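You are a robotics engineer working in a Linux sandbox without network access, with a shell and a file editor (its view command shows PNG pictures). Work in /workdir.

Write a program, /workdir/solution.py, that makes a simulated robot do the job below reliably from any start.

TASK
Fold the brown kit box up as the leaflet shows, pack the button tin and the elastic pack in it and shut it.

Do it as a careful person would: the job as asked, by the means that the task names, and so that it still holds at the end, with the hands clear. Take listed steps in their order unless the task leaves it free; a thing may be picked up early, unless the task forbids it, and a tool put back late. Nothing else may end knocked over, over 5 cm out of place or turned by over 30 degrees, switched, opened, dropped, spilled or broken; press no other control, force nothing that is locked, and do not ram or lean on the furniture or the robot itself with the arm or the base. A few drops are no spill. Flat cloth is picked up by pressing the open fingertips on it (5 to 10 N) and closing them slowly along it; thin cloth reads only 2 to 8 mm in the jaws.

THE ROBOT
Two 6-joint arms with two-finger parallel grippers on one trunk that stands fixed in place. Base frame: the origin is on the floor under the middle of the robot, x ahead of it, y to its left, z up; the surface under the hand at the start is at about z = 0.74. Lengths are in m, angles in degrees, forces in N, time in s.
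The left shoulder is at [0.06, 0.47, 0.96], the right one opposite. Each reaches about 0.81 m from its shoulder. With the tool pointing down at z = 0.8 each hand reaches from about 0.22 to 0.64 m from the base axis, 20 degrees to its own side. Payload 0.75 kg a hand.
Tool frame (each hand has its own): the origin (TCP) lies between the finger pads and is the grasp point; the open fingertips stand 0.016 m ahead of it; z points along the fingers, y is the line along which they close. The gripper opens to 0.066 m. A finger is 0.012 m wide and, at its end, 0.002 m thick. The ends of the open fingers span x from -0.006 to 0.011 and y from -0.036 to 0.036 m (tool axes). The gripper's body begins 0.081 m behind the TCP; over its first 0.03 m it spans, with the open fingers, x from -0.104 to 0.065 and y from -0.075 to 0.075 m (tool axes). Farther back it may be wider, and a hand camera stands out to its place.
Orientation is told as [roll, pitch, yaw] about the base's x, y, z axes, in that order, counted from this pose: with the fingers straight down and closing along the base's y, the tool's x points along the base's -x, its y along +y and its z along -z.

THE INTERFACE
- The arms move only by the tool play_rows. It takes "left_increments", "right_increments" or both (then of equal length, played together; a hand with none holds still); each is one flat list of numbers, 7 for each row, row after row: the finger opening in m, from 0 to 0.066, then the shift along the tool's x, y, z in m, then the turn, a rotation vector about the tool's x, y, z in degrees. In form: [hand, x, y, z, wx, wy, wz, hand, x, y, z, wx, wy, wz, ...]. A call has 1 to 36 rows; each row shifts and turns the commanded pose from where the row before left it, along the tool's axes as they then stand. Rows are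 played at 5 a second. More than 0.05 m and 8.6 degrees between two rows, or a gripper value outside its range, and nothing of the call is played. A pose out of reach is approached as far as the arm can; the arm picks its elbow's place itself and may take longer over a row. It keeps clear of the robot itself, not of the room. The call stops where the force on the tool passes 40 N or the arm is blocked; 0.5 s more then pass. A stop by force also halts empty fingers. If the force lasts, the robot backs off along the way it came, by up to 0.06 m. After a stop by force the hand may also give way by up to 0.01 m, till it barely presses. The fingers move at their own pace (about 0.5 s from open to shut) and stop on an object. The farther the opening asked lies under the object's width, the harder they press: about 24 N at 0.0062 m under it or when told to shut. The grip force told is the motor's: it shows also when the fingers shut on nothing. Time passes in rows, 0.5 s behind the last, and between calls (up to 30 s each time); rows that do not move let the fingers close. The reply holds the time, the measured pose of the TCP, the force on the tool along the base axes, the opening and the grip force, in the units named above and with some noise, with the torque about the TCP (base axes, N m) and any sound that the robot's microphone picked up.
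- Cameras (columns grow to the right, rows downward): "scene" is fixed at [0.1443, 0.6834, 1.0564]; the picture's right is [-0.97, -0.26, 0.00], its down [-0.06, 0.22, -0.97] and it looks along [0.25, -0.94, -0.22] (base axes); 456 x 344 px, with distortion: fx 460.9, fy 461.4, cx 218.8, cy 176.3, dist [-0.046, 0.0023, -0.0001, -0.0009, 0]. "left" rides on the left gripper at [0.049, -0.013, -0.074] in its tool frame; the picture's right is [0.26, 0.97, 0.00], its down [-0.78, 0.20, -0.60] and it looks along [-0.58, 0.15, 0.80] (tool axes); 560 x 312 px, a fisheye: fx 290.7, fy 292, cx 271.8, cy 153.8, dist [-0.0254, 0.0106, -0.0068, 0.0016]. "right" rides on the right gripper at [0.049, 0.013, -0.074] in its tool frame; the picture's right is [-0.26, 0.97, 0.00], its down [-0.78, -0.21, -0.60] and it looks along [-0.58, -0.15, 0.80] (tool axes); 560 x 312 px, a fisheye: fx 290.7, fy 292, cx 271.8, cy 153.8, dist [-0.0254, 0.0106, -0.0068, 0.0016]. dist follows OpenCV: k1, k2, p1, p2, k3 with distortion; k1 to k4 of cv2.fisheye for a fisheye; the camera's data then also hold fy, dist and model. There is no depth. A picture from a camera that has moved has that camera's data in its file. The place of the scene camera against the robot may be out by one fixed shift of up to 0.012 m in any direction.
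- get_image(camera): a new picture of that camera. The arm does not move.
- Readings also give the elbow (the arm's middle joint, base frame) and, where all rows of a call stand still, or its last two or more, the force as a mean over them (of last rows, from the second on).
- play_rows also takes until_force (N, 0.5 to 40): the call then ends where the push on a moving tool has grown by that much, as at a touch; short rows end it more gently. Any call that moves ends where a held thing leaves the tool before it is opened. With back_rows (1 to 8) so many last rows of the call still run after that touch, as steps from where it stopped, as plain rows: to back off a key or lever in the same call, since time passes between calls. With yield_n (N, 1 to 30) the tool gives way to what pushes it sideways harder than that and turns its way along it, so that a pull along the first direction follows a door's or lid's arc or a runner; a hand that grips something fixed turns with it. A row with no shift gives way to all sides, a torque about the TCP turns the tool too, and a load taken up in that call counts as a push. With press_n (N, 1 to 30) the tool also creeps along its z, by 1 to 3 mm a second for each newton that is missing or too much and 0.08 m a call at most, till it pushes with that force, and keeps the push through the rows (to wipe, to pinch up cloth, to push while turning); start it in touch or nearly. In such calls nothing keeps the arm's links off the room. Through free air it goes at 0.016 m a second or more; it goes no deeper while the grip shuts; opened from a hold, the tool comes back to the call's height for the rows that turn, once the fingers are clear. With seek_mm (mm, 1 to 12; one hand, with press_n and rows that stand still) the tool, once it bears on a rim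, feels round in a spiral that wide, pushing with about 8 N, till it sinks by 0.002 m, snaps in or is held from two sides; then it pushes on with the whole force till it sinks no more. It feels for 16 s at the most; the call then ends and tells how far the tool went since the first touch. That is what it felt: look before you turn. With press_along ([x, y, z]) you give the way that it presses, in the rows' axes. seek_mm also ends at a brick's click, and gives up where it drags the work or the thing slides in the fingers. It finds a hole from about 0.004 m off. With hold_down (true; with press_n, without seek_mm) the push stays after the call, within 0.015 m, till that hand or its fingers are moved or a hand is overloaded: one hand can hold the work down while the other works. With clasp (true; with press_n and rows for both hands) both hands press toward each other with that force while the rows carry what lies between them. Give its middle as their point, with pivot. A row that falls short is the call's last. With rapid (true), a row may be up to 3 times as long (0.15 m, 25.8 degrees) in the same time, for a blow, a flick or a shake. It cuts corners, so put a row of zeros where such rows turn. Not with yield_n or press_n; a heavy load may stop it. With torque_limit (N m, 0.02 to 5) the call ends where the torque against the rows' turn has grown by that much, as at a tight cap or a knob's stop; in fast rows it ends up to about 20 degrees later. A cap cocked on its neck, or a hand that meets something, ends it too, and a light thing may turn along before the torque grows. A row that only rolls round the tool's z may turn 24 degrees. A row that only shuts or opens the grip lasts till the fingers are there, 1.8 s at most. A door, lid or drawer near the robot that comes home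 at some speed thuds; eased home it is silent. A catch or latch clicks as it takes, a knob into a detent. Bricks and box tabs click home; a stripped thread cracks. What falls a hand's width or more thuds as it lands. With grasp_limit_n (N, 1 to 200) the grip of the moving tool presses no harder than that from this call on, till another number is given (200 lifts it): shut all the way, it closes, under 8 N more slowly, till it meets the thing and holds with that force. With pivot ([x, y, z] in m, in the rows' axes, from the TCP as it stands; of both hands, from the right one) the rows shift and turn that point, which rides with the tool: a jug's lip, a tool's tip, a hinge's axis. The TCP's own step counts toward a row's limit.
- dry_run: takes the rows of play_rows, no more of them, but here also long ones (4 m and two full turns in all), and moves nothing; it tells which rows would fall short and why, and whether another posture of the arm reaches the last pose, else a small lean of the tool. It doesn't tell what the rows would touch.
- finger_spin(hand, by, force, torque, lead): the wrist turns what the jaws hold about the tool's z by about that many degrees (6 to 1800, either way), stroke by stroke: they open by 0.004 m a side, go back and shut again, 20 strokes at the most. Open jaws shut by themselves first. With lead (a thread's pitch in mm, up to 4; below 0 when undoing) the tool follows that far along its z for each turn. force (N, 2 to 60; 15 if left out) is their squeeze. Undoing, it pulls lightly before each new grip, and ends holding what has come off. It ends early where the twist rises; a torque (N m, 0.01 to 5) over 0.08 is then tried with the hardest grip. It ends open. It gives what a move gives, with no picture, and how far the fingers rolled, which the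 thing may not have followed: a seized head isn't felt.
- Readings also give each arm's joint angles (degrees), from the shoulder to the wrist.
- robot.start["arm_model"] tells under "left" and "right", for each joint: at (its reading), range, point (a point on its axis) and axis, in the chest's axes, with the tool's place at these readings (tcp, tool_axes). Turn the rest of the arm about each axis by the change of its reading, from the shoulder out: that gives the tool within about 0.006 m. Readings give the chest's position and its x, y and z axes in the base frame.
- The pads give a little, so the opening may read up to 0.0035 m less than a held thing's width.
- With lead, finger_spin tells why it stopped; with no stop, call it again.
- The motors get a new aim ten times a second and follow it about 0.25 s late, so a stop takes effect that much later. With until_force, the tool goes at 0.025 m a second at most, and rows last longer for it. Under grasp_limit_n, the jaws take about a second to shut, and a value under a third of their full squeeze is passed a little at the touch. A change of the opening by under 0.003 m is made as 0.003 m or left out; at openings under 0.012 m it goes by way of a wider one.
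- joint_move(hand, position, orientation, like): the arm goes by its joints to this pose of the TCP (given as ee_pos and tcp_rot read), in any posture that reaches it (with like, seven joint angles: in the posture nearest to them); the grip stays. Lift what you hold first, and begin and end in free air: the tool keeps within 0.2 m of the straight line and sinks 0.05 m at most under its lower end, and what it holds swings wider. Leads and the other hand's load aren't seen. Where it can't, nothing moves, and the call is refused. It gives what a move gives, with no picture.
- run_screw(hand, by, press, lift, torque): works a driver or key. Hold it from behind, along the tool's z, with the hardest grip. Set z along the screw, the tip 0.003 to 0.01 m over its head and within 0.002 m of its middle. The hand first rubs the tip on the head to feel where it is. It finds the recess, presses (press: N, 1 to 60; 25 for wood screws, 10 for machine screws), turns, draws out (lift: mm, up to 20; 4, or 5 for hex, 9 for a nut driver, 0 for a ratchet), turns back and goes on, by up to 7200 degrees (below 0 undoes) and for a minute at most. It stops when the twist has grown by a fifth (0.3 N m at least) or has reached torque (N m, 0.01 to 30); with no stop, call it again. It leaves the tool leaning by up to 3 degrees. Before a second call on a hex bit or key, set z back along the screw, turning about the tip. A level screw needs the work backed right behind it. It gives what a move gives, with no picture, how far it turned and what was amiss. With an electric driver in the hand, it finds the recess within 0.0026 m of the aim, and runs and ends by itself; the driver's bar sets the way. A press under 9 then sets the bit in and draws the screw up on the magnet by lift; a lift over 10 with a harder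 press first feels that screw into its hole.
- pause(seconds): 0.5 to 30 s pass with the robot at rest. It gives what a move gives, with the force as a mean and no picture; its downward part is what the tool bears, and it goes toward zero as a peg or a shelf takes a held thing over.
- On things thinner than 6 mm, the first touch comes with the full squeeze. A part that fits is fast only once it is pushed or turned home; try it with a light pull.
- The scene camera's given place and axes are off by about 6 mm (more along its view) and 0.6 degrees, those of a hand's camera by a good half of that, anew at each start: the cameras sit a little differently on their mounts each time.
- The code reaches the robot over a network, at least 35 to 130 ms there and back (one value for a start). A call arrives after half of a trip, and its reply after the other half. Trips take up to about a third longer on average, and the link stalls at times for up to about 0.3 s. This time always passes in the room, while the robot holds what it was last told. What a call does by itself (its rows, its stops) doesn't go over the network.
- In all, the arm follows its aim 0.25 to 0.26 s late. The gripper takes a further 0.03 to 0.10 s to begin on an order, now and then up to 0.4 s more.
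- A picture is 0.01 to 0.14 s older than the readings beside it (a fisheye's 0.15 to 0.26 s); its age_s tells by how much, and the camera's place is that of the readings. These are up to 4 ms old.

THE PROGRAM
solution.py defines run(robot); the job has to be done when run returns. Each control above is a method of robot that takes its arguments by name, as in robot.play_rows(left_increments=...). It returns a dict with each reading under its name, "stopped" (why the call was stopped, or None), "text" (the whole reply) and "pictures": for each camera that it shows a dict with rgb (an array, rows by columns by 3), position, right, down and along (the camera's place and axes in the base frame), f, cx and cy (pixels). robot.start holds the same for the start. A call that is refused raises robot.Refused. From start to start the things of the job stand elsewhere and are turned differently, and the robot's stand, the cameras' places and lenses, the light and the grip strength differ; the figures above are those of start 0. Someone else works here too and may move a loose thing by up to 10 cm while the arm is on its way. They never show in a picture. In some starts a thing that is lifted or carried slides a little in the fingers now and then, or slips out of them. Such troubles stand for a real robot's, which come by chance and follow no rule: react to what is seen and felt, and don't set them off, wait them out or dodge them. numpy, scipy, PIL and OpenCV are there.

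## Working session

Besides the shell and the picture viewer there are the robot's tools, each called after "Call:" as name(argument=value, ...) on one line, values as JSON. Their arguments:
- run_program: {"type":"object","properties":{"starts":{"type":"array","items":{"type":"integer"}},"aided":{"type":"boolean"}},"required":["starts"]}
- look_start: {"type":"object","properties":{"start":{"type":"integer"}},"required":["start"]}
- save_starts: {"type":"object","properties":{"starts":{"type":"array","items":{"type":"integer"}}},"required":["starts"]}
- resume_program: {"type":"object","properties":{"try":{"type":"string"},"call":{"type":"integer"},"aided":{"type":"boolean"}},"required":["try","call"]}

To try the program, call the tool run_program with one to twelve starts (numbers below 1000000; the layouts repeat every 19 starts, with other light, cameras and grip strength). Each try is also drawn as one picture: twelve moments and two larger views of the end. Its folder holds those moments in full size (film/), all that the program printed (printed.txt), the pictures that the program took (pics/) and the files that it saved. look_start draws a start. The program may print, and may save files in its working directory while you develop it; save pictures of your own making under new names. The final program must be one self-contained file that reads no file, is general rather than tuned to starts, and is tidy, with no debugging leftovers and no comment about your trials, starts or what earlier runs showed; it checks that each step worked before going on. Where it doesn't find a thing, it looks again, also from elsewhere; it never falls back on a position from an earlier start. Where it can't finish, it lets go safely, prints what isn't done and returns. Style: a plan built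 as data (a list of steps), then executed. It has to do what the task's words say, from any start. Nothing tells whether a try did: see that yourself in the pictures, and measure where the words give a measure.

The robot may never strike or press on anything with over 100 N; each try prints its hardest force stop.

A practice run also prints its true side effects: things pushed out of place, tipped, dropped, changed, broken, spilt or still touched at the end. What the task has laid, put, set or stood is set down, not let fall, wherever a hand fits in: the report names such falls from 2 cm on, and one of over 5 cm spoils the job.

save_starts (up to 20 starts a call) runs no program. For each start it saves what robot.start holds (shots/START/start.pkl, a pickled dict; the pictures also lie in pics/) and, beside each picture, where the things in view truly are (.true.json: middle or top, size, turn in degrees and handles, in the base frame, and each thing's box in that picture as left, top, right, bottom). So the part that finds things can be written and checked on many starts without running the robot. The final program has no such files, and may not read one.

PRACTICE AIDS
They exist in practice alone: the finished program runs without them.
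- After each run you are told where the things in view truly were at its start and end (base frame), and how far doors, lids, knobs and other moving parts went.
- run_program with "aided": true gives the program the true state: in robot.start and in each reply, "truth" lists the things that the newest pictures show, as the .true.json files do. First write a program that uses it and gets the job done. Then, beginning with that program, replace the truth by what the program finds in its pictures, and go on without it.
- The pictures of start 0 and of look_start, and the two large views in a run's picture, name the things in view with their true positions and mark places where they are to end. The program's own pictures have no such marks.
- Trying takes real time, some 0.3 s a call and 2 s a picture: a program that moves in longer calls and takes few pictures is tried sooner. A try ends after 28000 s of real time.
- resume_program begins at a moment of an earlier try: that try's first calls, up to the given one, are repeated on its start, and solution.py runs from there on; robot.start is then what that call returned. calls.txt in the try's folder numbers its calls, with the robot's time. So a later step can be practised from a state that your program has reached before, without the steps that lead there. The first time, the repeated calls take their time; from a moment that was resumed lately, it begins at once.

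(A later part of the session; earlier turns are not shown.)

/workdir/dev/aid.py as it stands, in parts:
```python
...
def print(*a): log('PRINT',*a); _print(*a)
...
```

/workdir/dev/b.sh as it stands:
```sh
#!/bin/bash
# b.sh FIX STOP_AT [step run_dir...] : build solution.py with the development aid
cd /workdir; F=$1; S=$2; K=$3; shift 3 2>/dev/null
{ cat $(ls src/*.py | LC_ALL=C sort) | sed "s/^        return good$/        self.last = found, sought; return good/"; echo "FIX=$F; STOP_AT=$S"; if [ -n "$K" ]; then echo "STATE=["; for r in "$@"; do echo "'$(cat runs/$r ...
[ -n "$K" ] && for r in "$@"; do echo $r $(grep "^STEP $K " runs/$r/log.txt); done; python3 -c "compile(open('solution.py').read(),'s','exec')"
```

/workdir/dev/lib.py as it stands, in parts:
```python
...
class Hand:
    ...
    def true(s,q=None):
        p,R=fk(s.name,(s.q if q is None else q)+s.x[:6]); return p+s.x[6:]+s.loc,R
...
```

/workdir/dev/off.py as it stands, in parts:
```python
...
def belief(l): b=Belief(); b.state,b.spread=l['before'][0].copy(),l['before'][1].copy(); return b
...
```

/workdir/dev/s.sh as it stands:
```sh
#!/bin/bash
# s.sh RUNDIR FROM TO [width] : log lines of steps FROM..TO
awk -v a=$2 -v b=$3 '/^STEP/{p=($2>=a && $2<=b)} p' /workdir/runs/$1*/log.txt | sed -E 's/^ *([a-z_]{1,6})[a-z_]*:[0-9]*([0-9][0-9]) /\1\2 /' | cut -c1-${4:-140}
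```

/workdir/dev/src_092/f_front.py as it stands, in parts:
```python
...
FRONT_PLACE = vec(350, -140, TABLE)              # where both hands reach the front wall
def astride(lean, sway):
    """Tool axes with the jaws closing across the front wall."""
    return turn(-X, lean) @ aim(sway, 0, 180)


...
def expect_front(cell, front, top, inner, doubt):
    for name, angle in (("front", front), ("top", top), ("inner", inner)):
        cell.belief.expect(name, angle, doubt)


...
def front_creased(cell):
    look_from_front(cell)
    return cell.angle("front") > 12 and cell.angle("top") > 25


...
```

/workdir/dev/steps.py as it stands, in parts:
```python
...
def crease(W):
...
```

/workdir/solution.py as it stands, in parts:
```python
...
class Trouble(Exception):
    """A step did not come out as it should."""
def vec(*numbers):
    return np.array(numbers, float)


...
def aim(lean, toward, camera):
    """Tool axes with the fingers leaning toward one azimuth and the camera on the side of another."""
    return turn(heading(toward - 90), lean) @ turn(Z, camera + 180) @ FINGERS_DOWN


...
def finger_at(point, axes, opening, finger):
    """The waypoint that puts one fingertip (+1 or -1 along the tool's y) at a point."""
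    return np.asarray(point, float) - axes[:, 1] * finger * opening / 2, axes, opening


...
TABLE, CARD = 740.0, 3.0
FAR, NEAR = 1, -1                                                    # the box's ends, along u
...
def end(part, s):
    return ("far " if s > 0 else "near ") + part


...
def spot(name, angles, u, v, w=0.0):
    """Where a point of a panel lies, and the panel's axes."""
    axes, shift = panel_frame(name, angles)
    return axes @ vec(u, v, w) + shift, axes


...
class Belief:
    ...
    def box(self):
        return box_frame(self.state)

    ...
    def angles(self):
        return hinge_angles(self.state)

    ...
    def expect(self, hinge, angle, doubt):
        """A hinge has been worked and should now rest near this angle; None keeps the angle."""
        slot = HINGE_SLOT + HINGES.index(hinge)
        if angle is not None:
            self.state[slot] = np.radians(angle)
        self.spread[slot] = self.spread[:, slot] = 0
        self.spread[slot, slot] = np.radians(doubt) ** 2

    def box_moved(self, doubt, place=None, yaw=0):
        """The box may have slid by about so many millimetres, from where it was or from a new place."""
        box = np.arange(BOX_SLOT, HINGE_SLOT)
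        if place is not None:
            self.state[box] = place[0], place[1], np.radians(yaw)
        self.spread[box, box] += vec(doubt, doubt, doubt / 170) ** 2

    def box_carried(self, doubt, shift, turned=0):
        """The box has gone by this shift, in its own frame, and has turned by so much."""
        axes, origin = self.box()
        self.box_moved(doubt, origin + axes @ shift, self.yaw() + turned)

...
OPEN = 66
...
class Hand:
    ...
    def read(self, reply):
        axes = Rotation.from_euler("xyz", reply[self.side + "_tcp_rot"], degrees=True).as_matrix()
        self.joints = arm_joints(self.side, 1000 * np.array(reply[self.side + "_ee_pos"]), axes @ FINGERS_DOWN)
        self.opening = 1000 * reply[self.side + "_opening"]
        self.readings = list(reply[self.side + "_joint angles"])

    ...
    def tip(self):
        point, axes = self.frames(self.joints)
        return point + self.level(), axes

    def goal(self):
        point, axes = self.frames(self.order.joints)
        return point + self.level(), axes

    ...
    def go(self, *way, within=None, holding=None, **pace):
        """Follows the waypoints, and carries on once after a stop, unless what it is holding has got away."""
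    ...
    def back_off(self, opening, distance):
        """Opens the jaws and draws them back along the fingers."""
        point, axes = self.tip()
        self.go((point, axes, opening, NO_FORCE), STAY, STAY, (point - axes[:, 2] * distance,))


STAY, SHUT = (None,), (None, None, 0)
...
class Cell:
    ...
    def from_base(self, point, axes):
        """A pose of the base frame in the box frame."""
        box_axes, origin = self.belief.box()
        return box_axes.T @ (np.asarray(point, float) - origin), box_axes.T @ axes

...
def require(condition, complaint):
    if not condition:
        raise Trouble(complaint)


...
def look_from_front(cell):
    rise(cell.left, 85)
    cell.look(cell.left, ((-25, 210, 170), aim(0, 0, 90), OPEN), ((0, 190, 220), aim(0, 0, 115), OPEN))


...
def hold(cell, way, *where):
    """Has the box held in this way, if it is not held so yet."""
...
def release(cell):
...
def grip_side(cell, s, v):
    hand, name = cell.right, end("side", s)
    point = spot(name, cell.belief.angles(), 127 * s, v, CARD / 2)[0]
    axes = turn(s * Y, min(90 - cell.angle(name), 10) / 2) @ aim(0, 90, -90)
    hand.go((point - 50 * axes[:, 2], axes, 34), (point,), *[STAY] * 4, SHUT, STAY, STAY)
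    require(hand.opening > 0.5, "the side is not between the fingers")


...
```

Call:
resume_program(try="094_start164", call=493, aided=true)

```text
start 164: the program ran to its end; ended at 780 s after 67 calls; force stops 0; side effects: none; picture: runs/096_start164/film.png
truly, at the start (base frame, m): brown kit box middle [0.412, -0.047, 0.741], turned 164.0 degrees; button tin middle [0.44, 0.3, 0.755], turned 96.0 degrees; brown kit box inside top [0.412, -0.049, 0.743], turned 164.0 degrees; elastic pack middle [0.356, 0.297, 0.755], turned 87.0 degrees; notions tray middle [0.398, 0.298, 0.746], turned 92.0 degrees; brown kit box right side middle [0.296, -0.013, 0.741], turned to 0.0 degrees (shut 90.0, open 0.0); brown kit box right back ear middle [0.265, -0.119, 0.741], turned to 0.0 degrees (shut 90.0, open 0.0); brown kit box right front ear middle [0.328, 0.095, 0.741], turned to -0.0 degrees (shut 90.0, open 0.0); brown kit box inner wall middle [0.459, 0.112, 0.741], turned to -0.0 degrees (shut 90.0, open 0.0); brown kit box back wall middle [0.381, -0.154, 0.741], turned to -0.0 degrees (shut 90.0, open 0.0); brown kit box wall top middle [0.452, 0.086, 0.741], turned to -0.0 degrees (shut 90.0, open 0.0); brown kit box front wall middle [0.444, 0.059, 0.741], turned to -0.0 degrees (shut 90.0, open 0.0); brown kit box right lid wing middle [0.243, -0.227, 0.741], turned to 0.0 degrees (shut 90.0, open 0.0); brown kit box lid middle [0.351, -0.256, 0.741], turned to 0.0 degrees (shut 90.0, open 0.0); brown kit box left side middle [0.529, -0.082, 0.741], turned to 0.0 degrees (shut 90.0, open 0.0); brown kit box left back ear middle [0.497, -0.188, 0.741], turned to 0.0 degrees (shut 90.0, open 0.0)
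truly, at the end (base frame, m): brown kit box wall top middle [0.341, -0.029, 0.79], turned to 91.2 degrees (shut 90.0, open 0.0); brown kit box front wall middle [0.341, -0.026, 0.766], turned to 89.4 degrees (shut 90.0, open 0.0); brown kit box lid flap middle [0.342, -0.037, 0.77], turned to 87.0 degrees (shut 90.0, open 0.0); brown kit box inner wall middle [0.342, -0.033, 0.766], turned to 88.0 degrees (shut 90.0, open 0.0); brown kit box back wall middle [0.35, -0.2, 0.766], turned to 87.4 degrees (shut 90.0, open 0.0); brown kit box lid middle [0.346, -0.119, 0.79], turned to 92.6 degrees (shut 90.0, open 0.0); notions tray middle [0.398, 0.298, 0.746], turned 92.0 degrees; brown kit box right lid wing middle [0.254, -0.121, 0.771], turned to 89.2 degrees (shut 90.0, open 0.0); brown kit box right side middle [0.249, -0.117, 0.766], turned to 90.3 degrees (shut 90.0, open 0.0); brown kit box left side middle [0.442, -0.107, 0.766], turned to 89.7 degrees (shut 90.0, open 0.0); kit box leaflet middle [0.745, 0.026, 0.873], turned -89.0 degrees
truly, parts that move: brown kit box right side turns from 90 (shut) to 0 (open) degrees: 0 at the start, 0 to 153.5 on the way, 90.3 at the end; brown kit box right back ear turns from 90 (shut) to 0 (open) degrees: 0 at the start, -54.8 to 153 on the way, 89.4 at the end; brown kit box right front ear turns from 90 (shut) to 0 (open) degrees: -0 at the start, -51.7 to 148.9 on the way, 89.6 at the end; brown kit box inner wall turns from 90 (shut) to 0 (open) degrees: -0 at the start, -0 to 109.5 on the way, 88 at the end; brown kit box back wall turns from 90 (shut) to 0 (open) degrees: -0 at the start, -1.7 to 90.5 on the way, 87.4 at the end; brown kit box wall top turns from 90 (shut) to 0 (open) degrees: -0 at the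 start, -0 to 101.2 on the way, 91.2 at the end; brown kit box front wall turns from 90 (shut) to 0 (open) degrees: -0 at the start, -0 to 90.5 on the way, 89.4 at the end; brown kit box right lid wing turns from 90 (shut) to 0 (open) degrees: 0 at the start, 0 to 149.6 on the way, 89.2 at the end
The box is folded, packed and shut.
```

```bash
cd /workdir && for r in $(ls -d runs/09[5-9]*); do echo $r; grep -E "^(shut_lid|wait|LOOK|PRINT|END)" $r/log.txt | sed -E 's/ (but|ela)\[[^]]*\]//g' | cut -c1-130; done
```

```text
runs/095_start166
LOOK 0 r ok 263 282 err [3.3 -0.2 -0.2] I 90/87~0 T 90/94~0
shut_lid:1535 r [0 22 47] e [0 -1 -3] f [-1 -1 5] g0.0 Lid=92 Fl=88
wait BLF 90.3 92.1 88.2
shut_lid:1538 r [0 26 79] e [0 0 -1] f [2 -1 -5] g0.0 B=87 Fl=86
wait BLF 87.4 93.2 86.4
LOOK 1 l ok 198 234 err [1.2 -1.8 -0.1] Lid 90/93~6 T 90/93~0 Fl 90/86~0 I 90/86~0
PRINT The box is folded, packed and shut.
END t 765 sF=90 B=87 beF=89 F=89 sN=90 feF=90 T=93 beN=89 Lid=93 I=86 wF=88 feN=90 wN=88 Fl=86
runs/096_start164
LOOK 0 r ok 254 260 err [-1.7 -1. -0. ] Fl 82/85~1
shut_lid:1535 r [2 23 47] e [2 -1 -3] f [1 1 5] g0.0 Lid=92 Fl=88
wait BLF 90.3 92.0 88.3
shut_lid:1538 r [0 26 79] e [0 0 -1] f [1 -1 -6] g0.0 B=87
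wait BLF 87.4 92.6 87.0
LOOK 1 l ok 206 252 err [-4.5 -0.8 0.2] Lid 90/93~6 Fl 90/87~0
PRINT The box is folded, packed and shut.
END t 780 sN=90 beN=89 feN=90 I=88 B=87 T=91 F=89 wN=89 Lid=93 sF=90 beF=89 wF=88 Fl=87 feF=90
```

```bash
cd /workdir && python3 - <<'E'
import json,glob
for s in (0,13,18,15):
  for f in glob.glob(f'shots/{s}/pics/*.true.json'):
    t=json.load(open(f)); t=t if isinstance(t,list) else t['things']
    x=[a for a in t if 'leaflet' in a['name']]
    if x: print(s,x[0]); break
E
python3 - <<'E'
import cv2
a=cv2.imread('/workdir/runs/094_start184/film.png'); print(a.shape)
E
```

```text
13 {'name': 'kit box leaflet', 'centre': [0.644, -0.148, 0.873], 'size': [0.42, 0.193, 0.265], 'yaw': -74.0, 'tilt': 0, 'foot_top_z': [0.74, 1.005], 'box': [104, -2, 266, 178]}
18 {'name': 'kit box leaflet', 'centre': [0.639, -0.174, 0.873], 'size': [0.42, 0.193, 0.265], 'yaw': -92.0, 'tilt': 0, 'foot_top_z': [0.74, 1.005], 'box': [50, 15, 181, 169]}
15 {'name': 'kit box leaflet', 'centre': [0.647, -0.111, 0.873], 'size': [0.42, 0.193, 0.265], 'yaw': -86.0, 'tilt': 0, 'foot_top_z': [0.74, 1.005], 'box': [260, 10, 443, 200]}
(1000, 1280, 3)
```

View /workdir/runs/094_start184/film.png

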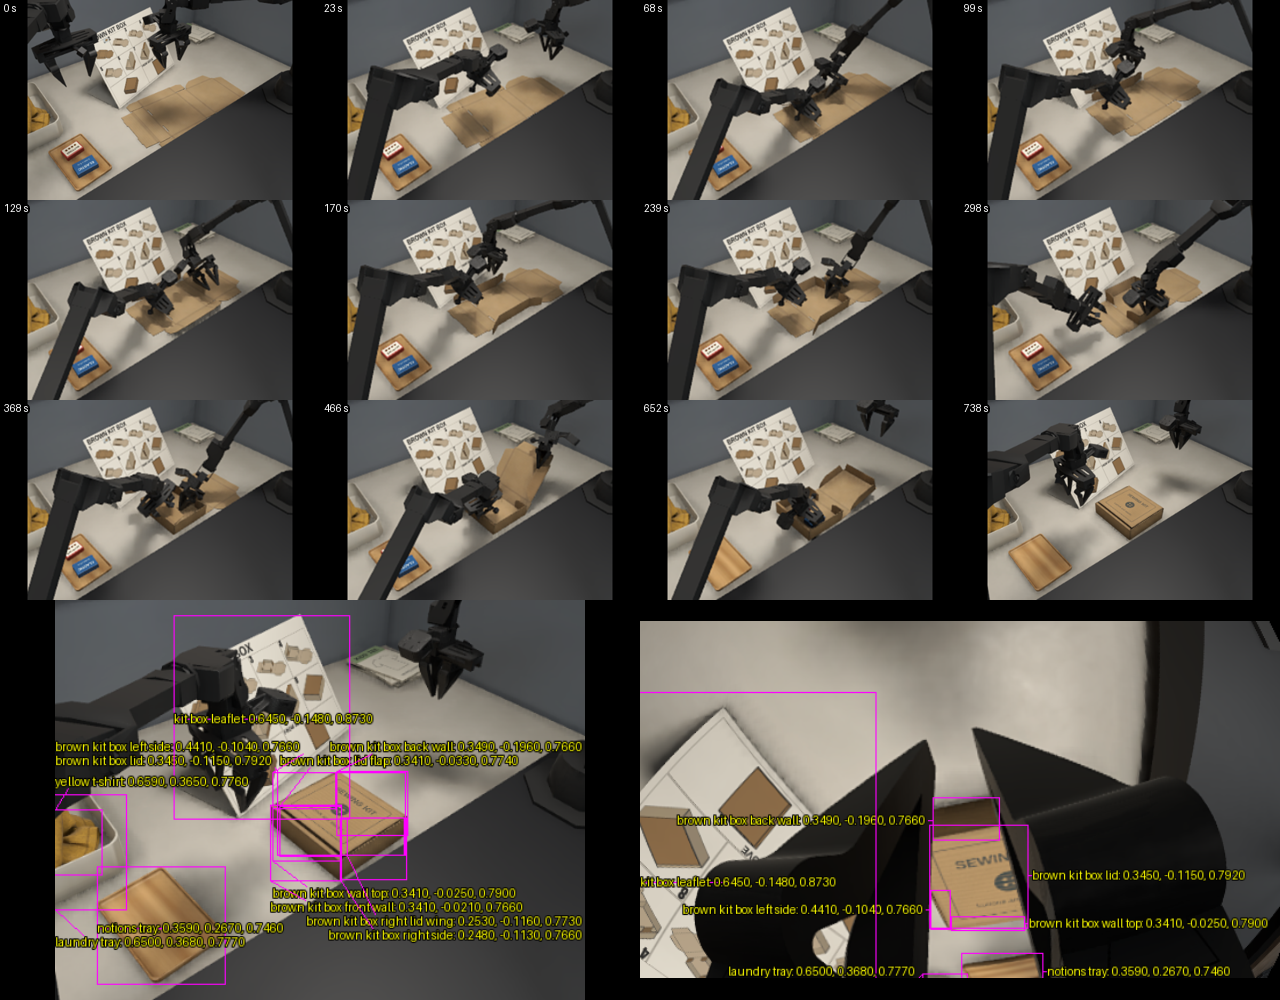

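```bash
cd /workdir; cp -r src dev/src_096; cat > dev/x.py <<'E'

_co2=_co
def _co(cell,step):
    R=cell.robot; k=R.step
    if k==0: R.group={(324,-170):range(1,11),(335,-146):(11,12,13,14),(377,-120):(15,16,17,18,19),(387,-194):(20,21,22)}[tuple(int(round(x)) for x in R.box[:2])] if R.box is not None else ()
    if k in R.group:
        def twice(c,*a,f=step.action):
            f(c,*a)
            if c.attempt==0: raise Trouble('INJECTED')
        step=replace(step,action=twice)
    return _co2(cell,step)
E
python3 - <<'E'
p='/workdir/dev/x.py'; s=open(p).read()
s=s.replace("if k==0: R.group={","if k==0: R.group=()\n    if k==1: G={").replace("}[tuple(int(round(x)) for x in R.box[:2])] if R.box is not None else ()","}; R.group=G[min(G,key=lambda g:np.abs(g-R.box[:2]).sum())]")
open(p,'w').write(s)
E
dev/b.sh 0 99; cat dev/x.py >> solution.py; python3 -c "compile(open('solution.py').read(),'s','exec')"; cat src/f_front.py
```

```text
# ------------------------------------------------------------------------------ the front wall

WALL_MIDDLE = 83.2                               # v of the finished front wall's middle
FRONT_PLACE = vec(350, -140, TABLE)              # where both hands reach the front wall


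def astride(lean, sway):
    """Tool axes with the jaws closing across the front wall."""
    return turn(-X, lean) @ aim(sway, 0, 180)


def round_front(u, radius, angle):
    """A point at this distance from the front wall's crease, and this far up from flat."""
    return vec(u, 86.6 + radius * np.cos(np.radians(angle)), CARD / 2 + radius * np.sin(np.radians(angle)))


def expect_front(cell, front, top, inner, doubt):
    for name, angle in (("front", front), ("top", top), ("inner", inner)):
        cell.belief.expect(name, angle, doubt)


def crease_top(cell):
    """Breaks the crease at the top of the front wall, which is stiffer than those on both sides of it.

    The right hand lifts the box so that the left can grip the wall's end; the left then turns it up
    against the table while it draws the box toward itself.
    """
    left, right, u = cell.left, cell.right, -45

    def fork(v, w, opening):
        return finger_at((u, v, w), astride(48, 0), opening, 1)

    look_from_front(cell)
    gape = 44 if cell.angle("top") + cell.angle("inner") < 10 else 64
    left.go(finger_at((u, 215, 70), astride(45, 0), 30, 1))
    release(cell)
    grip_side(cell, NEAR, 45)
    grip = right.tip()[0]
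    cell.belief.box_moved(4)
    right.go((grip + (5, 0, 45),), speed=60, holding="the side")
    left.go(fork(205 + (gape - 44) / 2, 12, gape), fork(165, 11, gape), speed=80)
    right.go((grip + 20 * Z,), speed=60)
    expect_front(cell, 3, 20, 3, 10)
    left.go(fork(143, 10, 42), fork(134, 11, 26), fork(128, 12, 13), *[fork(125, 13, 0)] * 3, speed=40)
    right.back_off(30, 50)
    require(1 < left.opening < 6, "the front wall's end is not between the fingers")
    cell.belief.box_carried(4, (-4, -9, 0))
    right.go(((0, -230, 170), aim(0, 0, -90), OPEN))
    shift = cell.from_base(FRONT_PLACE, np.eye(3))[0]

    def drawing(k):
        return vec(u + 4, 133, 6) + k * shift, astride(48 - 58 * k, 18 * k)

    left.go(drawing(0), push=-4 * Z)
    try:
        left.go(*map(drawing, (0.15, 0.3, 0.45, 0.6, 0.8, 1)), speed=40, spin=25)
    finally:
        cell.belief.box_carried(8, left.goal()[0] - drawing(0)[0])
    require(left.opening > 1, "the front wall's end has slipped from the fingers")
    hold(cell, hold_by_right, -20, -20)


def front_creased(cell):
    look_from_front(cell)
    return cell.angle("front") > 12 and cell.angle("top") > 25


def raise_front(cell):
    """Lifts the front wall by its gripped end, and lets go of it."""
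    left = cell.left
    if cell.attempt:
        if front_creased(cell):
            return
        crease_top(cell)
    point, axes = left.tip()
    left.go((point, axes), push=NO_FORCE)

    def lifted(angle):
        return round_front(point[0], 48, angle), astride(-5, 18)

    expect_front(cell, 25, 46, 6, 8)
    left.go(*map(lifted, (10, 20, 30, 40, 50, 58)), speed=50)
    cell.wait(1)
    left.go(lifted(45), (*lifted(35), 30), (lifted(35)[0] + (0, 15, 65),))
    require(front_creased(cell), "the front wall is not creased")


def roll_front(cell):
    """Stands the front wall up and rolls its end over the ears, one finger before it and one behind."""
    left, u = cell.left, -20

    def behind(radius, angle, lean, opening):
        return finger_at(round_front(u, radius, angle), astride(lean, 15 - max(0, lean - 10)), opening, -1)

    def on_inner(angles, overlap, bite):
        point, frame = spot("inner", angles, u, 187.5 - overlap)
        return point - frame[:, 2] * (2 * max(0, frame[2, 1]) - bite), frame[:, 2]

    def leaning(lean):
        return astride(lean, 15 - max(0, lean - 10) / 2)

    def pressing(front, top, inner, lean, force, overlap, bite=1):
        point, normal = on_inner(dict(front=front, top=top, inner=inner), overlap, bite)
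        return (*finger_at(point, leaning(lean), 58, -1), force * normal)

    def rolling(front, top, inner, force, backing, bite=1):
        angles = dict(front=front, top=top, inner=inner)
        point, normal = on_inner(angles, 14, bite)
        outside, wall = spot("front", angles, u, 122, -1)
        gap = outside - point
        axes = leaning(np.clip(np.degrees(np.arctan2(-gap[2], gap[1])), 10, 40))
        opening = gap @ wall[:, 2] / (axes[:, 1] @ wall[:, 2])
        return (*finger_at(point, axes, opening, -1), force * normal + backing * wall[:, 2])

    left.go(behind(115, 45, 35, 20), behind(75, 17, 35, 20), behind(56, 17, 35, 20), speed=100)
    left.go(*[behind(47, a, 35 - 0.16 * a, 20 + 0.25 * a) for a in (25, 40, 55, 70, 84)], speed=60)
    cell.wait(2)
    left.go(behind(47, 65, 22, 40), behind(50, 50, 22, 45), behind(70, 47, 22, 45), speed=100)
    left.go(pressing(42, 46, 2, 24, 0, 9, bite=-4), pressing(52, 52, 3, 26, 1, 10),
            pressing(61, 60, 4, 28, 2, 11), pressing(68, 70, 6, 30, 4, 12), speed=60)
    left.go(pressing(68, 86, 8, 26, 7, 13), pressing(66, 104, 12, 24, 11, 13), speed=60)
    cell.wait(2)
    for stage in ((60, 92, 7, 5, 1), (72, 84, 6, 3, 3), (83, 75, 5, 1, 5), (90, 70, 4, 0, 5), (90, 80, 6, 4, 4),
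                  (90, 92, 10, 8, 3), (90, 98, 22, 11, 2), (90, 97, 48, 8, 2)):
        left.go(rolling(*stage), speed=60, ramp=20)


def wall_pinch(opening, height):
    return finger_at((-20, 88, height), astride(0, 15), opening, 1)


def close_front(cell):
    """Rolls the front wall over, unless it stands, and squeezes its foot, so that the tabs come over their slots."""
    left = cell.left
    hold(cell, hold_by_right, -20, -20)
    if cell.attempt:
        look_from_front(cell)
    standing = cell.angle("front") > 66
    expect_front(cell, 60, 60, 50, 22)
    if standing:
        left.go(finger_at((-20, 96, 90), astride(0, 15), 56, 1), finger_at((-20, 96, 14), astride(0, 15), 56, 1))
    else:
        roll_front(cell)
    left.go((*wall_pinch(30, 12), -4 * Z), wall_pinch(28, 7), speed=40)
    left.go(wall_pinch(22, 6), STAY, (*wall_pinch(16, 7), NO_FORCE), STAY)
    point, axes, _ = wall_pinch(9, 8)
    left.go((point, axes, 9.5), STAY, STAY, STAY)
    for pull in (0, 7, -5, 11):
        if left.opening > 10.5:
            left.go((point + pull * Y, axes, 0), STAY, STAY, STAY)
    require(6.5 < left.opening < 11, "the front wall is not rolled over")


def latch_front(cell):
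    """Drags the wall down, in a grip so light that its inner half can slide, till both tabs click; then seats it."""
    left = cell.left
    if cell.attempt:
        close_front(cell)
    foot, axes = left.tip()
    foot[2] = 8
    left.go((foot, axes, 15, NO_FORCE), STAY, STAY)
    for opening in (8, 7, 8.6, 5.5, 7.5, 0):
        if cell.clicks < 2:
            left.go((foot + 15 * Z,), speed=40)
            left.go((None, None, opening), STAY, STAY, STAY)
            left.press(-14 * Z)
            left.press(-24 * Z, foot + 8 * Z, speed=20)
            left.go((left.tip()[0], None, 15, NO_FORCE), STAY, STAY)
    left.go((None, None, 24), STAY, (foot + 75 * Z,), speed=60)
    left.go(((-20, 80, 75), aim(8, 0, 90), 0), ((-20, 80, 62),), within=1.5)
    for force in (10, 20, 28):
        left.press(-force * Z, (-20, 80, 51), speed=40)
    left.press(NO_FORCE, (-20, 80, 62))
    require(cell.clicks >= 2, "the tabs have not clicked home")
    expect_front(cell, 90, 90, 90, 0)
    for s in (FAR, NEAR):
        cell.belief.expect(end("side", s), 90, 1)
        cell.belief.expect(end("front ear", s), 90, 0)
    cell.belief.box_moved(3)
    look_from_front(cell)


WALL_GRIP = vec(-10, WALL_MIDDLE, 12)


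def hold_by_wall(cell):
    left = cell.left
    left.go((WALL_GRIP + 73 * Z, astride(0, 15), 32))
    left.go((WALL_GRIP,), STAY, STAY, SHUT, STAY, STAY, speed=80)
    require(6.5 < left.opening < 11, "the front wall is not between the fingers")
    left.press(-22 * Z)
```

Call:
run_program(starts=[173,175,177,178], aided=true)

```text
start 173: the program ran to its end; ended at 1181 s after 874 calls; force stops 0; side effects: none; picture: runs/097_start173/film.png
truly, at the start (base frame, m): brown kit box middle [0.324, -0.17, 0.741], turned 152.0 degrees; button tin middle [0.396, 0.163, 0.755], turned 100.0 degrees; brown kit box inside top [0.324, -0.172, 0.743], turned 152.0 degrees; elastic pack middle [0.312, 0.154, 0.755], turned 91.0 degrees; notions tray middle [0.354, 0.159, 0.746], turned 96.0 degrees; brown kit box left side middle [0.432, -0.226, 0.741], turned to 0.0 degrees (shut 90.0, open 0.0); brown kit box right front ear middle [0.269, -0.015, 0.741], turned to -0.0 degrees (shut 90.0, open 0.0); brown kit box inner wall middle [0.402, -0.023, 0.741], turned to -0.0 degrees (shut 90.0, open 0.0); brown kit box back wall middle [0.273, -0.269, 0.741], turned to -0.0 degrees (shut 90.0, open 0.0); brown kit box left back ear middle [0.38, -0.324, 0.741], turned to 0.0 degrees (shut 90.0, open 0.0); brown kit box front wall middle [0.376, -0.072, 0.741], turned to -0.0 degrees (shut 90.0, open 0.0); brown kit box wall top middle [0.389, -0.047, 0.741], turned to -0.0 degrees (shut 90.0, open 0.0); brown kit box left front ear middle [0.484, -0.127, 0.741], turned to -0.0 degrees (shut 90.0, open 0.0); brown kit box right side middle [0.217, -0.114, 0.741], turned to 0.0 degrees (shut 90.0, open 0.0); brown kit box right back ear middle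 [0.166, -0.212, 0.741], turned to 0.0 degrees (shut 90.0, open 0.0); brown kit box lid middle [0.224, -0.363, 0.741], turned to -0.0 degrees (shut 90.0, open 0.0)
truly, at the end (base frame, m): notions tray middle [0.354, 0.159, 0.746], turned 96.0 degrees; brown kit box wall top middle [0.336, -0.024, 0.79], turned to 91.1 degrees (shut 90.0, open 0.0); brown kit box front wall middle [0.336, -0.021, 0.766], turned to 89.4 degrees (shut 90.0, open 0.0); brown kit box lid flap middle [0.337, -0.032, 0.775], turned to 89.0 degrees (shut 90.0, open 0.0); brown kit box back wall middle [0.345, -0.195, 0.766], turned to 87.9 degrees (shut 90.0, open 0.0); brown kit box lid middle [0.341, -0.115, 0.793], turned to 90.5 degrees (shut 90.0, open 0.0); brown kit box right lid wing middle [0.248, -0.116, 0.774], turned to 89.2 degrees (shut 90.0, open 0.0); brown kit box right side middle [0.244, -0.113, 0.766], turned to 90.0 degrees (shut 90.0, open 0.0); brown kit box left side middle [0.437, -0.103, 0.766], turned to 90.2 degrees (shut 90.0, open 0.0); kit box leaflet middle [0.703, -0.139, 0.873], turned -106.0 degrees
truly, parts that move: brown kit box left side turns from 90 (shut) to 0 (open) degrees: 0 at the start, 0 to 158.7 on the way, 90.2 at the end; brown kit box right front ear turns from 90 (shut) to 0 (open) degrees: -0 at the start, -51.7 to 156.4 on the way, 89.6 at the end; brown kit box inner wall turns from 90 (shut) to 0 (open) degrees: -0 at the start, -0 to 109.6 on the way, 88 at the end; brown kit box back wall turns from 90 (shut) to 0 (open) degrees: -0 at the start, -1.8 to 90.8 on the way, 87.9 at the end; brown kit box left back ear turns from 90 (shut) to 0 (open) degrees: 0 at the start, -71.7 to 168.6 on the way, 94.6 at the end; brown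 kit box front wall turns from 90 (shut) to 0 (open) degrees: -0 at the start, -0 to 90.5 on the way, 89.4 at the end; brown kit box wall top turns from 90 (shut) to 0 (open) degrees: -0 at the start, -0 to 101.3 on the way, 91.1 at the end; brown kit box left front ear turns from 90 (shut) to 0 (open) degrees: -0 at the start, -71.7 to 150.7 on the way, 89.6 at the end
lift the far side: INJECTED
fold the far side up: INJECTED
make room at the near side: INJECTED
lift the near side: the ear is not between the fingers
fold the near side up: INJECTED
make room at the far side: INJECTED
fold the near back ear in: INJECTED
fold the far back ear in: INJECTED
fold the far front ear in: INJECTED
fold the near front ear in: INJECTED
The box is folded, packed and shut.

start 175: the program ran to its end; ended at 447 s after 335 calls; force stops 0; side effects: none; picture: runs/097_start175/film.png
truly, at the start (base frame, m): brown kit box middle [0.335, -0.146, 0.741], turned 152.0 degrees; button tin middle [0.428, 0.227, 0.755], turned -164.0 degrees; brown kit box inside top [0.334, -0.147, 0.743], turned 152.0 degrees; elastic pack middle [0.446, 0.145, 0.755], turned -173.0 degrees; notions tray middle [0.437, 0.186, 0.746], turned -168.0 degrees; brown kit box left side middle [0.442, -0.203, 0.741], turned to 0.0 degrees (shut 90.0, open 0.0); brown kit box back wall middle [0.283, -0.244, 0.741], turned to -0.0 degrees (shut 90.0, open 0.0); brown kit box left back ear middle [0.39, -0.3, 0.741], turned to 0.0 degrees (shut 90.0, open 0.0); brown kit box inner wall middle [0.413, 0.001, 0.741], turned to -0.0 degrees (shut 90.0, open 0.0); brown kit box wall top middle [0.4, -0.023, 0.741], turned to -0.0 degrees (shut 90.0, open 0.0); brown kit box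 right front ear middle [0.281, 0.01, 0.741], turned to -0.0 degrees (shut 90.0, open 0.0); brown kit box front wall middle [0.387, -0.048, 0.741], turned to -0.0 degrees (shut 90.0, open 0.0); brown kit box left front ear middle [0.495, -0.103, 0.741], turned to -0.0 degrees (shut 90.0, open 0.0); brown kit box right side middle [0.228, -0.089, 0.741], turned to 0.0 degrees (shut 90.0, open 0.0); brown kit box lid middle [0.233, -0.338, 0.741], turned to -0.0 degrees (shut 90.0, open 0.0); brown kit box right back ear middle [0.176, -0.187, 0.741], turned to 0.0 degrees (shut 90.0, open 0.0)
truly, at the end (base frame, m): brown kit box middle [0.347, -0.188, 0.741], turned 180.0 degrees; button tin middle [0.428, 0.227, 0.755], turned -164.0 degrees; brown kit box inside top [0.347, -0.19, 0.743], turned 180.0 degrees; elastic pack middle [0.446, 0.145, 0.755], turned -173.0 degrees; brown kit box inner wall middle [0.348, -0.036, 0.769], turned to 1.5 degrees (shut 90.0, open 0.0); brown kit box lid middle [0.347, -0.405, 0.741], turned to -0.0 degrees (shut 90.0, open 0.0); brown kit box lid flap middle [0.347, -0.507, 0.742], turned to 0.0 degrees (shut 90.0, open 0.0); brown kit box left lid wing middle [0.458, -0.409, 0.742], turned to 1.1 degrees (shut 90.0, open 0.0); brown kit box wall top middle [0.348, -0.05, 0.745], turned to 55.7 degrees (shut 90.0, open 0.0); brown kit box right lid wing middle [0.236, -0.408, 0.742], turned to 0.9 degrees (shut 90.0, open 0.0); brown kit box left back ear middle [0.419, -0.273, 0.769], turned to 86.8 degrees (shut 90.0, open 0.0); brown kit box back wall middle [0.347, -0.299, 0.741], turned to 0.0 degrees (shut 90.0, open 0.0); brown kit box right back ear middle [0.276, -0.273, 0.768], turned to 85.9 degrees (shut 90.0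, open 0.0); brown kit box front wall middle [0.348, -0.077, 0.742], turned to 1.1 degrees (shut 90.0, open 0.0); notions tray middle [0.437, 0.186, 0.746], turned -168.0 degrees; brown kit box right front ear middle [0.278, -0.102, 0.769], turned to 85.8 degrees (shut 90.0, open 0.0)
truly, parts that move: brown kit box left side turns from 90 (shut) to 0 (open) degrees: 0 at the start, 0 to 153.4 on the way, 82.8 at the end; brown kit box back wall turns from 90 (shut) to 0 (open) degrees: -0 at the start, -1.6 to 1.5 on the way, 0 at the end; brown kit box left back ear turns from 90 (shut) to 0 (open) degrees: 0 at the start, -53.3 to 149.9 on the way, 86.8 at the end; brown kit box inner wall turns from 90 (shut) to 0 (open) degrees: -0 at the start, -0 to 5.3 on the way, 1.5 at the end; brown kit box wall top turns from 90 (shut) to 0 (open) degrees: -0 at the start, -0 to 98.9 on the way, 55.7 at the end; brown kit box right front ear turns from 90 (shut) to 0 (open) degrees: -0 at the start, -48.7 to 150.9 on the way, 85.8 at the end; brown kit box front wall turns from 90 (shut) to 0 (open) degrees: -0 at the start, -2.6 to 12.9 on the way, 1.1 at the end; brown kit box left front ear turns from 90 (shut) to 0 (open) degrees: -0 at the start, -53.4 to 147.4 on the way, 83.6 at the end
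crease the top of the front wall: INJECTED
crease the top of the front wall: the front wall's end is not between the fingers
crease the top of the front wall: the front wall's end is not between the fingers
Not done: crease the top of the front wall; raise the front wall; roll the front wall over the ears; click the tabs home; raise the back wall; fold the near wing in; fold the far wing in; fold the flap in; draw the box within the left hand's reach; pack the button tin; pack the elastic pack; shut the lid

start 177: the program ran to its end; ended at 1062 s after 751 calls; force stops 0; side effects: none; picture: runs/097_start177/film.png
truly, at the start (base frame, m): brown kit box middle [0.377, -0.12, 0.741], turned 161.0 degrees; button tin middle [0.428, 0.218, 0.755], turned 29.0 degrees; brown kit box inside top [0.377, -0.122, 0.743], turned 161.0 degrees; elastic pack middle [0.393, 0.294, 0.755], turned 20.0 degrees; brown kit box back wall middle [0.342, -0.226, 0.741], turned to -0.0 degrees (shut 90.0, open 0.0); brown kit box right side middle [0.262, -0.082, 0.741], turned to 0.0 degrees (shut 90.0, open 0.0); brown kit box right back ear middle [0.227, -0.187, 0.741], turned to 0.0 degrees (shut 90.0, open 0.0); notions tray middle [0.411, 0.256, 0.746], turned 25.0 degrees; brown kit box front wall middle [0.412, -0.015, 0.741], turned to -0.0 degrees (shut 90.0, open 0.0); brown kit box left side middle [0.492, -0.159, 0.741], turned to 0.0 degrees (shut 90.0, open 0.0); brown kit box right front ear middle [0.298, 0.025, 0.741], turned to -0.0 degrees (shut 90.0, open 0.0); brown kit box left back ear middle [0.457, -0.264, 0.741], turned to 0.0 degrees (shut 90.0, open 0.0); brown kit box wall top middle [0.421, 0.011, 0.741], turned to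 -0.0 degrees (shut 90.0, open 0.0); brown kit box lid middle [0.308, -0.326, 0.741], turned to -0.0 degrees (shut 90.0, open 0.0); brown kit box right lid wing middle [0.202, -0.294, 0.741], turned to 0.0 degrees (shut 90.0, open 0.0); brown kit box inner wall middle [0.43, 0.037, 0.741], turned to -0.0 degrees (shut 90.0, open 0.0)
truly, at the end (base frame, m): brown kit box wall top middle [0.333, -0.023, 0.791], turned to 88.8 degrees (shut 90.0, open 0.0); brown kit box front wall middle [0.332, -0.02, 0.766], turned to 89.4 degrees (shut 90.0, open 0.0); brown kit box inner wall middle [0.333, -0.027, 0.767], turned to 90.3 degrees (shut 90.0, open 0.0); brown kit box lid flap middle [0.333, -0.031, 0.77], turned to 86.8 degrees (shut 90.0, open 0.0); brown kit box back wall middle [0.341, -0.194, 0.766], turned to 87.4 degrees (shut 90.0, open 0.0); notions tray middle [0.411, 0.256, 0.746], turned 25.0 degrees; brown kit box lid middle [0.337, -0.114, 0.79], turned to 92.9 degrees (shut 90.0, open 0.0); brown kit box right lid wing middle [0.245, -0.115, 0.771], turned to 89.5 degrees (shut 90.0, open 0.0); brown kit box left side middle [0.433, -0.102, 0.766], turned to 90.2 degrees (shut 90.0, open 0.0); brown kit box right side middle [0.24, -0.111, 0.766], turned to 89.9 degrees (shut 90.0, open 0.0)
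truly, parts that move: brown kit box back wall turns from 90 (shut) to 0 (open) degrees: -0 at the start, -1.7 to 90.5 on the way, 87.4 at the end; brown kit box right side turns from 90 (shut) to 0 (open) degrees: 0 at the start, 0 to 152.4 on the way, 89.9 at the end; brown kit box right back ear turns from 90 (shut) to 0 (open) degrees: 0 at the start, -51.2 to 156.3 on the way, 89.4 at the end; brown kit box front wall turns from 90 (shut) to 0 (open) degrees: -0 at the start, -0 to 90.5 on the way, 89.4 at the end; brown kit box left side turns from 90 (shut) to 0 (open) degrees: 0 at the start, 0 to 155.3 on the way, 90.2 at the end; brown kit box right front ear turns from 90 (shut) to 0 (open) degrees: -0 at the start, -47.7 to 148.7 on the way, 89.6 at the end; brown kit box left back ear turns from 90 (shut) to 0 (open) degrees: 0 at the start, -60.2 to 150.2 on the way, 89.4 at the end; brown kit box wall top turns from 90 (shut) to 0 (open) degrees: -0 at the start, -0 to 101.6 on the way, 88.8 at the end
raise the back wall: INJECTED
fold the near wing in: INJECTED
fold the far wing in: INJECTED
fold the flap in: INJECTED
draw the box within the left hand's reach: INJECTED
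The box is folded, packed and shut.

start 178: the program ran to its end; ended at 908 s after 648 calls; force stops 0; side effects: none; picture: runs/097_start178/film.png
truly, at the start (base frame, m): brown kit box middle [0.387, -0.194, 0.741], turned -154.0 degrees; button tin middle [0.429, 0.219, 0.755], turned 173.0 degrees; brown kit box inside top [0.388, -0.196, 0.743], turned -154.0 degrees; elastic pack middle [0.413, 0.137, 0.755], turned 164.0 degrees; brown kit box right side middle [0.278, -0.247, 0.741], turned to 0.0 degrees (shut 90.0, open 0.0); brown kit box back wall middle [0.435, -0.295, 0.741], turned to -0.0 degrees (shut 90.0, open 0.0); brown kit box front wall middle [0.339, -0.094, 0.741], turned to -0.0 degrees (shut 90.0, open 0.0); brown kit box right back ear middle [0.326, -0.346, 0.741], turned to 0.0 degrees (shut 90.0, open 0.0); brown kit box right front ear middle [0.229, -0.145, 0.741], turned to -0.0 degrees (shut 90.0, open 0.0); brown kit box wall top middle [0.327, -0.069, 0.741], turned to -0.0 degrees (shut 90.0, open 0.0); brown kit box left side middle [0.496, -0.142, 0.741], turned to 0.0 degrees (shut 90.0, open 0.0); notions tray middle [0.421, 0.178, 0.746], turned 169.0 degrees; brown kit box inner wall middle [0.315, -0.044, 0.741], turned to -0.0 degrees (shut 90.0, open 0.0); brown kit box left back ear middle [0.544, -0.242, 0.741], turned to 0.0 degrees (shut 90.0, open 0.0); brown kit box left front ear middle [0.447, -0.04, 0.741], turned to -0.0 degrees (shut 90.0, open 0.0); brown kit box lid middle [0.481, -0.39, 0.741], turned to 0.0 degrees (shut 90.0, open 0.0)
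truly, at the end (base frame, m): brown kit box wall top middle [0.336, -0.024, 0.79], turned to 91.8 degrees (shut 90.0, open 0.0); brown kit box front wall middle [0.336, -0.02, 0.766], turned to 89.4 degrees (shut 90.0, open 0.0); notions tray middle [0.421, 0.178, 0.746], turned 169.0 degrees; brown kit box inner wall middle [0.337, -0.028, 0.766], turned to 87.3 degrees (shut 90.0, open 0.0); brown kit box lid flap middle [0.337, -0.032, 0.766], turned to 85.6 degrees (shut 90.0, open 0.0); brown kit box back wall middle [0.344, -0.195, 0.766], turned to 87.5 degrees (shut 90.0, open 0.0); brown kit box lid middle [0.34, -0.114, 0.788], turned to 94.1 degrees (shut 90.0, open 0.0); brown kit box right side middle [0.244, -0.111, 0.766], turned to 89.8 degrees (shut 90.0, open 0.0); brown kit box right lid wing middle [0.248, -0.116, 0.769], turned to 88.6 degrees (shut 90.0, open 0.0); brown kit box left side middle [0.436, -0.103, 0.766], turned to 90.1 degrees (shut 90.0, open 0.0)
truly, parts that move: brown kit box right side turns from 90 (shut) to 0 (open) degrees: 0 at the start, 0 to 152.4 on the way, 89.8 at the end; brown kit box back wall turns from 90 (shut) to 0 (open) degrees: -0 at the start, -1.7 to 90.6 on the way, 87.5 at the end; brown kit box front wall turns from 90 (shut) to 0 (open) degrees: -0 at the start, -0 to 90.5 on the way, 89.4 at the end; brown kit box right back ear turns from 90 (shut) to 0 (open) degrees: 0 at the start, -50.9 to 158.4 on the way, 89.5 at the end; brown kit box right front ear turns from 90 (shut) to 0 (open) degrees: -0 at the start, -49.3 to 147 on the way, 89.6 at the end; brown kit box wall top turns from 90 (shut) to 0 (open) degrees: -0 at the start, -0 to 102 on the way, 91.8 at the end; brown kit box left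 side turns from 90 (shut) to 0 (open) degrees: 0 at the start, 0 to 154.9 on the way, 90.1 at the end; brown kit box inner wall turns from 90 (shut) to 0 (open) degrees: -0 at the start, -0 to 109.9 on the way, 87.3 at the end
pack the button tin: INJECTED
pack the elastic pack: INJECTED
shut the lid: INJECTED
The box is folded, packed and shut.
```

```bash
cd /workdir; dev/s.sh 097_start175 11 11 150 | grep -v lambda | sed -E 's/ (but|ela)\[[^]]*\]//g' | head -48; grep -B4 "lift the near side: the ear" runs/097_start173/log.txt | cut -c1-130
```

```text
STEP 11 crease the top of the front wall call 226 t 304
crease67 l [-46 205 78] e [-1 1 -2] f [4 -5 -7] g30.0
releas43 r [2 -48 3] e [4 2 1] f [-2 -2 6] g0.0
releas47 r [-1 -50 82] e [1 1 0] f [-2 -1 -6] g0.0
grip_s86 r [-97 44 30] e [1 -1 -2] f [1 2 6] g1.9
crease72 r [-92 45 76] e [0 1 1] f [0 2 -6] g1.9 box 381 -186 1 tilt 11 sN=78
crease73 l [-44 151 28] e [1 1 0] f [-6 8 4] g44.0 tilt 11
crease74 r [-95 44 51] e [2 0 1] f [2 0 4] g1.9 box 379 -187 1 tilt 5 I=3 T=3 F=7 sN=84
crease76 l [-39 126 17] e [6 1 4] f [-1 2 4] g3.0 box 375 -196 -1 tilt 4 T=28 F=12
crease77 r [-99 41 97] e [0 1 0] f [2 2 -3] g30.0 tilt 2
crease80 r [-1 -229 171] e [-1 1 1] f [-1 0 -5] g65.9 tilt 2
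crease86 l [-36 133 7] e [5 0 1] f [0 3 7] g3.0 box 372 -198 -2
crease88 l [-63 189 6] e [0 -2 0] f [-3 10 5] g2.2 box 352 -142 2 tilt 4 T=95 F=3
press_16 r [-19 -20 14] e [1 0 -1] f [-3 -3 5] g0.0 tilt 4
press_17 r [-19 -19 2] e [1 1 -1] f [-7 -4 20] g0.0 T=92 F=5
press_19 r [-18 -19 2] e [2 1 0] f [-3 -4 22] g0.0
PRINT crease the top of the front wall: INJECTED
look_f08 l [-24 210 170] e [1 0 0] f [3 -2 3] g65.5
LOOK 18 l ok 306 321 err [-2.9 -1.6 -0. ] I 11/1~8 T 28/54~7 F 12/0~3 beN 89/86~1
crease67 l [-44 205 81] e [1 0 0] f [5 -3 0] g30.3
grip_s86 r [-97 43 31] e [1 -2 -1] f [0 0 3] g1.9 sN=87
crease72 r [-93 43 75] e [-1 0 -1] f [-2 0 -6] g1.9 box 354 -142 1 tilt 11 sN=78
crease73 l [-38 149 33] e [7 5 -2] f [-4 12 4] g63.3 box 357 -149 0 tilt 12 I=5 T=96 F=5
crease74 r [-95 39 51] e [3 -4 0] f [2 -1 3] g1.9 box 353 -147 0 tilt 6 T=93 sN=83
crease76 l [-39 131 11] e [6 6 -2] f [0 4 5] g0.0 box 351 -153 0 tilt 4 B=-2 I=2 T=68 F=-2 sN=85
crease77 r [-99 37 97] e [-2 0 0] f [0 -1 -5] g30.0 box 350 -157 0 tilt 2 B=1 T=61 F=1
PRINT crease the top of the front wall: the front wall's end is not between the fingers
look_f08 l [-24 212 170] e [1 2 0] f [1 -1 4] g65.9
LOOK 19 l ok 283 294 err [-2.2 0.7 0.2] I 17/1~7 T 32/55~7 F 9/1~2
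crease67 l [-45 204 79] e [0 0 -1] f [2 -1 4] g30.0
grip_s86 r [-97 45 32] e [2 0 0] f [0 2 4] g1.9 sN=87
crease72 r [-92 46 78] e [0 1 0] f [1 3 -4] g1.9 box 352 -165 1 tilt 11 B=-0 sN=77
crease73 l [-38 147 34] e [7 4 -1] f [-4 11 5] g63.6 box 355 -171 -1 tilt 12 I=5 T=99 F=2
crease74 r [-95 43 51] e [2 -3 -1] f [2 1 2] g1.9 box 350 -170 0 tilt 5 T=92 F=5 sN=83
crease76 l [-38 130 11] e [7 5 -2] f [0 4 6] g0.0 box 348 -176 -1 tilt 4 I=2 T=68 F=-3 sN=85
crease77 r [-99 39 100] e [-2 -1 0] f [1 -1 -5] g30.0 box 346 -180 0 B=1 T=61 F=0
PRINT crease the top of the front wall: the front wall's end is not between the fingers
PRINT Not done: crease the top of the front wall; raise the front wall; roll the front wall over the ears; click the tabs home; raise the back wall; f
END t 447 sF=83 B=0 beF=87 I=2 T=56 feN=86 F=1 feF=84 sN=85 Lid=-0 beN=86 wF=1 wN=1 Fl=0
pinch_ear:1004 r [-120 -105 10] e [-1 0 0] f [1 0 3] g61.9
pinch_ear:1005 r [-120 -107 0] e [-2 -2 -2] f [1 0 14] g61.7
pinch_ear:1006 r [-121 -106 2] e [-2 -1 0] f [-6 -2 20] g37.1 box 397 -179 0 sN=3
pinch_ear:1011 r [-122 -103 2] e [-1 2 0] f [-3 -4 6] g0.0 sN=-0
PRINT lift the near side: the ear is not between the fingers
```

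```bash
cd /workdir && python3 - <<'E'
import re
p='src/f_front.py'; s=open(p).read()
a=s.index('def crease_top(cell):'); b=s.index('def front_creased(cell):')
s=s[:a]+'''def grip_flat_end(cell, u, gape):
    """The right hand lifts the box, so that the left can fork the front wall's end."""
    left, right = cell.left, cell.right

    def fork(v, w, opening):
        return finger_at((u, v, w), astride(48, 0), opening, 1)

    left.go(finger_at((u, 215, 70), astride(45, 0), 30, 1))
    release(cell)
    grip_side(cell, NEAR, 45)
    grip = right.tip()[0]
    right.go((grip + (5, 0, 45),), speed=60, holding="the side")
    left.go(fork(205 + (gape - 44) / 2, 12, gape), fork(165, 11, gape), speed=80)
    right.go((grip + 20 * Z,), speed=60)
    left.go(fork(143, 10, 42), fork(134, 11, 26), fork(128, 12, 13), *[fork(125, 13, 0)] * 3, speed=40)
    right.back_off(30, 50)
    cell.belief.box_carried(4, (-4, -9, 0))


def grip_raised_end(cell, point, slope):
    """Takes the front wall's end by its faces, down to the crease."""
    axes = astride(np.clip(90 - slope, 20, 48), 0)
    release(cell)
    cell.left.go((point - 90 * axes[:, 2], axes, 56))
    cell.left.go((point - 38 * axes[:, 2],), (point - 14 * axes[:, 2], None, 24), (point - 3 * axes[:, 2], None, 12),
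                 (point, None, 6), SHUT, STAY, STAY, speed=40, ramp=40)


def crease_top(cell):
    """Breaks the crease at the top of the front wall, which is stiffer than those on both sides of it.

    The left hand grips the wall's end and turns it up against the table while it draws the box toward itself.
    """
    left, u = cell.left, -45
    look_from_front(cell)
    root = spot("inner", cell.belief.angles(), u + 4, 143, CARD / 2)[0]
    slope = sum(map(cell.angle, ("front", "top", "inner")))
    expect_front(cell, 2, 30, 3, 4)
    cell.belief.expect("top", None, 22)
    cell.belief.box_moved(4)
    if slope > 33:
        grip_raised_end(cell, root, slope)
    else:
        grip_flat_end(cell, u, 44 if slope < 12 else 64)
    require(1 < left.opening < 6, "the front wall's end is not between the fingers")
    cell.right.go(((0, -230, 170), aim(0, 0, -90), OPEN))
    shift = cell.from_base(FRONT_PLACE, np.eye(3))[0]

    def drawing(k):
        return vec(u + 4, 133, 6) + k * shift, astride(48 - 58 * k, 18 * k)

    left.go(drawing(0), push=-4 * Z)
    try:
        left.go(*map(drawing, (0.15, 0.3, 0.45, 0.6, 0.8, 1)), speed=40, spin=25)
    finally:
        cell.belief.box_carried(8, left.goal()[0] - drawing(0)[0])
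    require(left.opening > 1, "the front wall's end has slipped from the fingers")
    hold(cell, hold_by_right, -20, -20)


'''+s[b:]
open(p,'w').write(s)
open('dev/x.py','w').write('''
_co2=_co
def _co(cell,step):
    if cell.robot.step in GROUP:
        def twice(c,*a,f=step.action):
            f(c,*a)
            if c.attempt==0: raise Trouble('INJECTED')
        step=replace(step,action=twice)
    return _co2(cell,step)
''')
E
dev/b.sh 0 16 11 097_start175; cat dev/x.py >> solution.py; echo "GROUP=(11,12,13,14)" >> solution.py
```

```text
097_start175 STEP 11 crease the top of the front wall call 226 t 304
```

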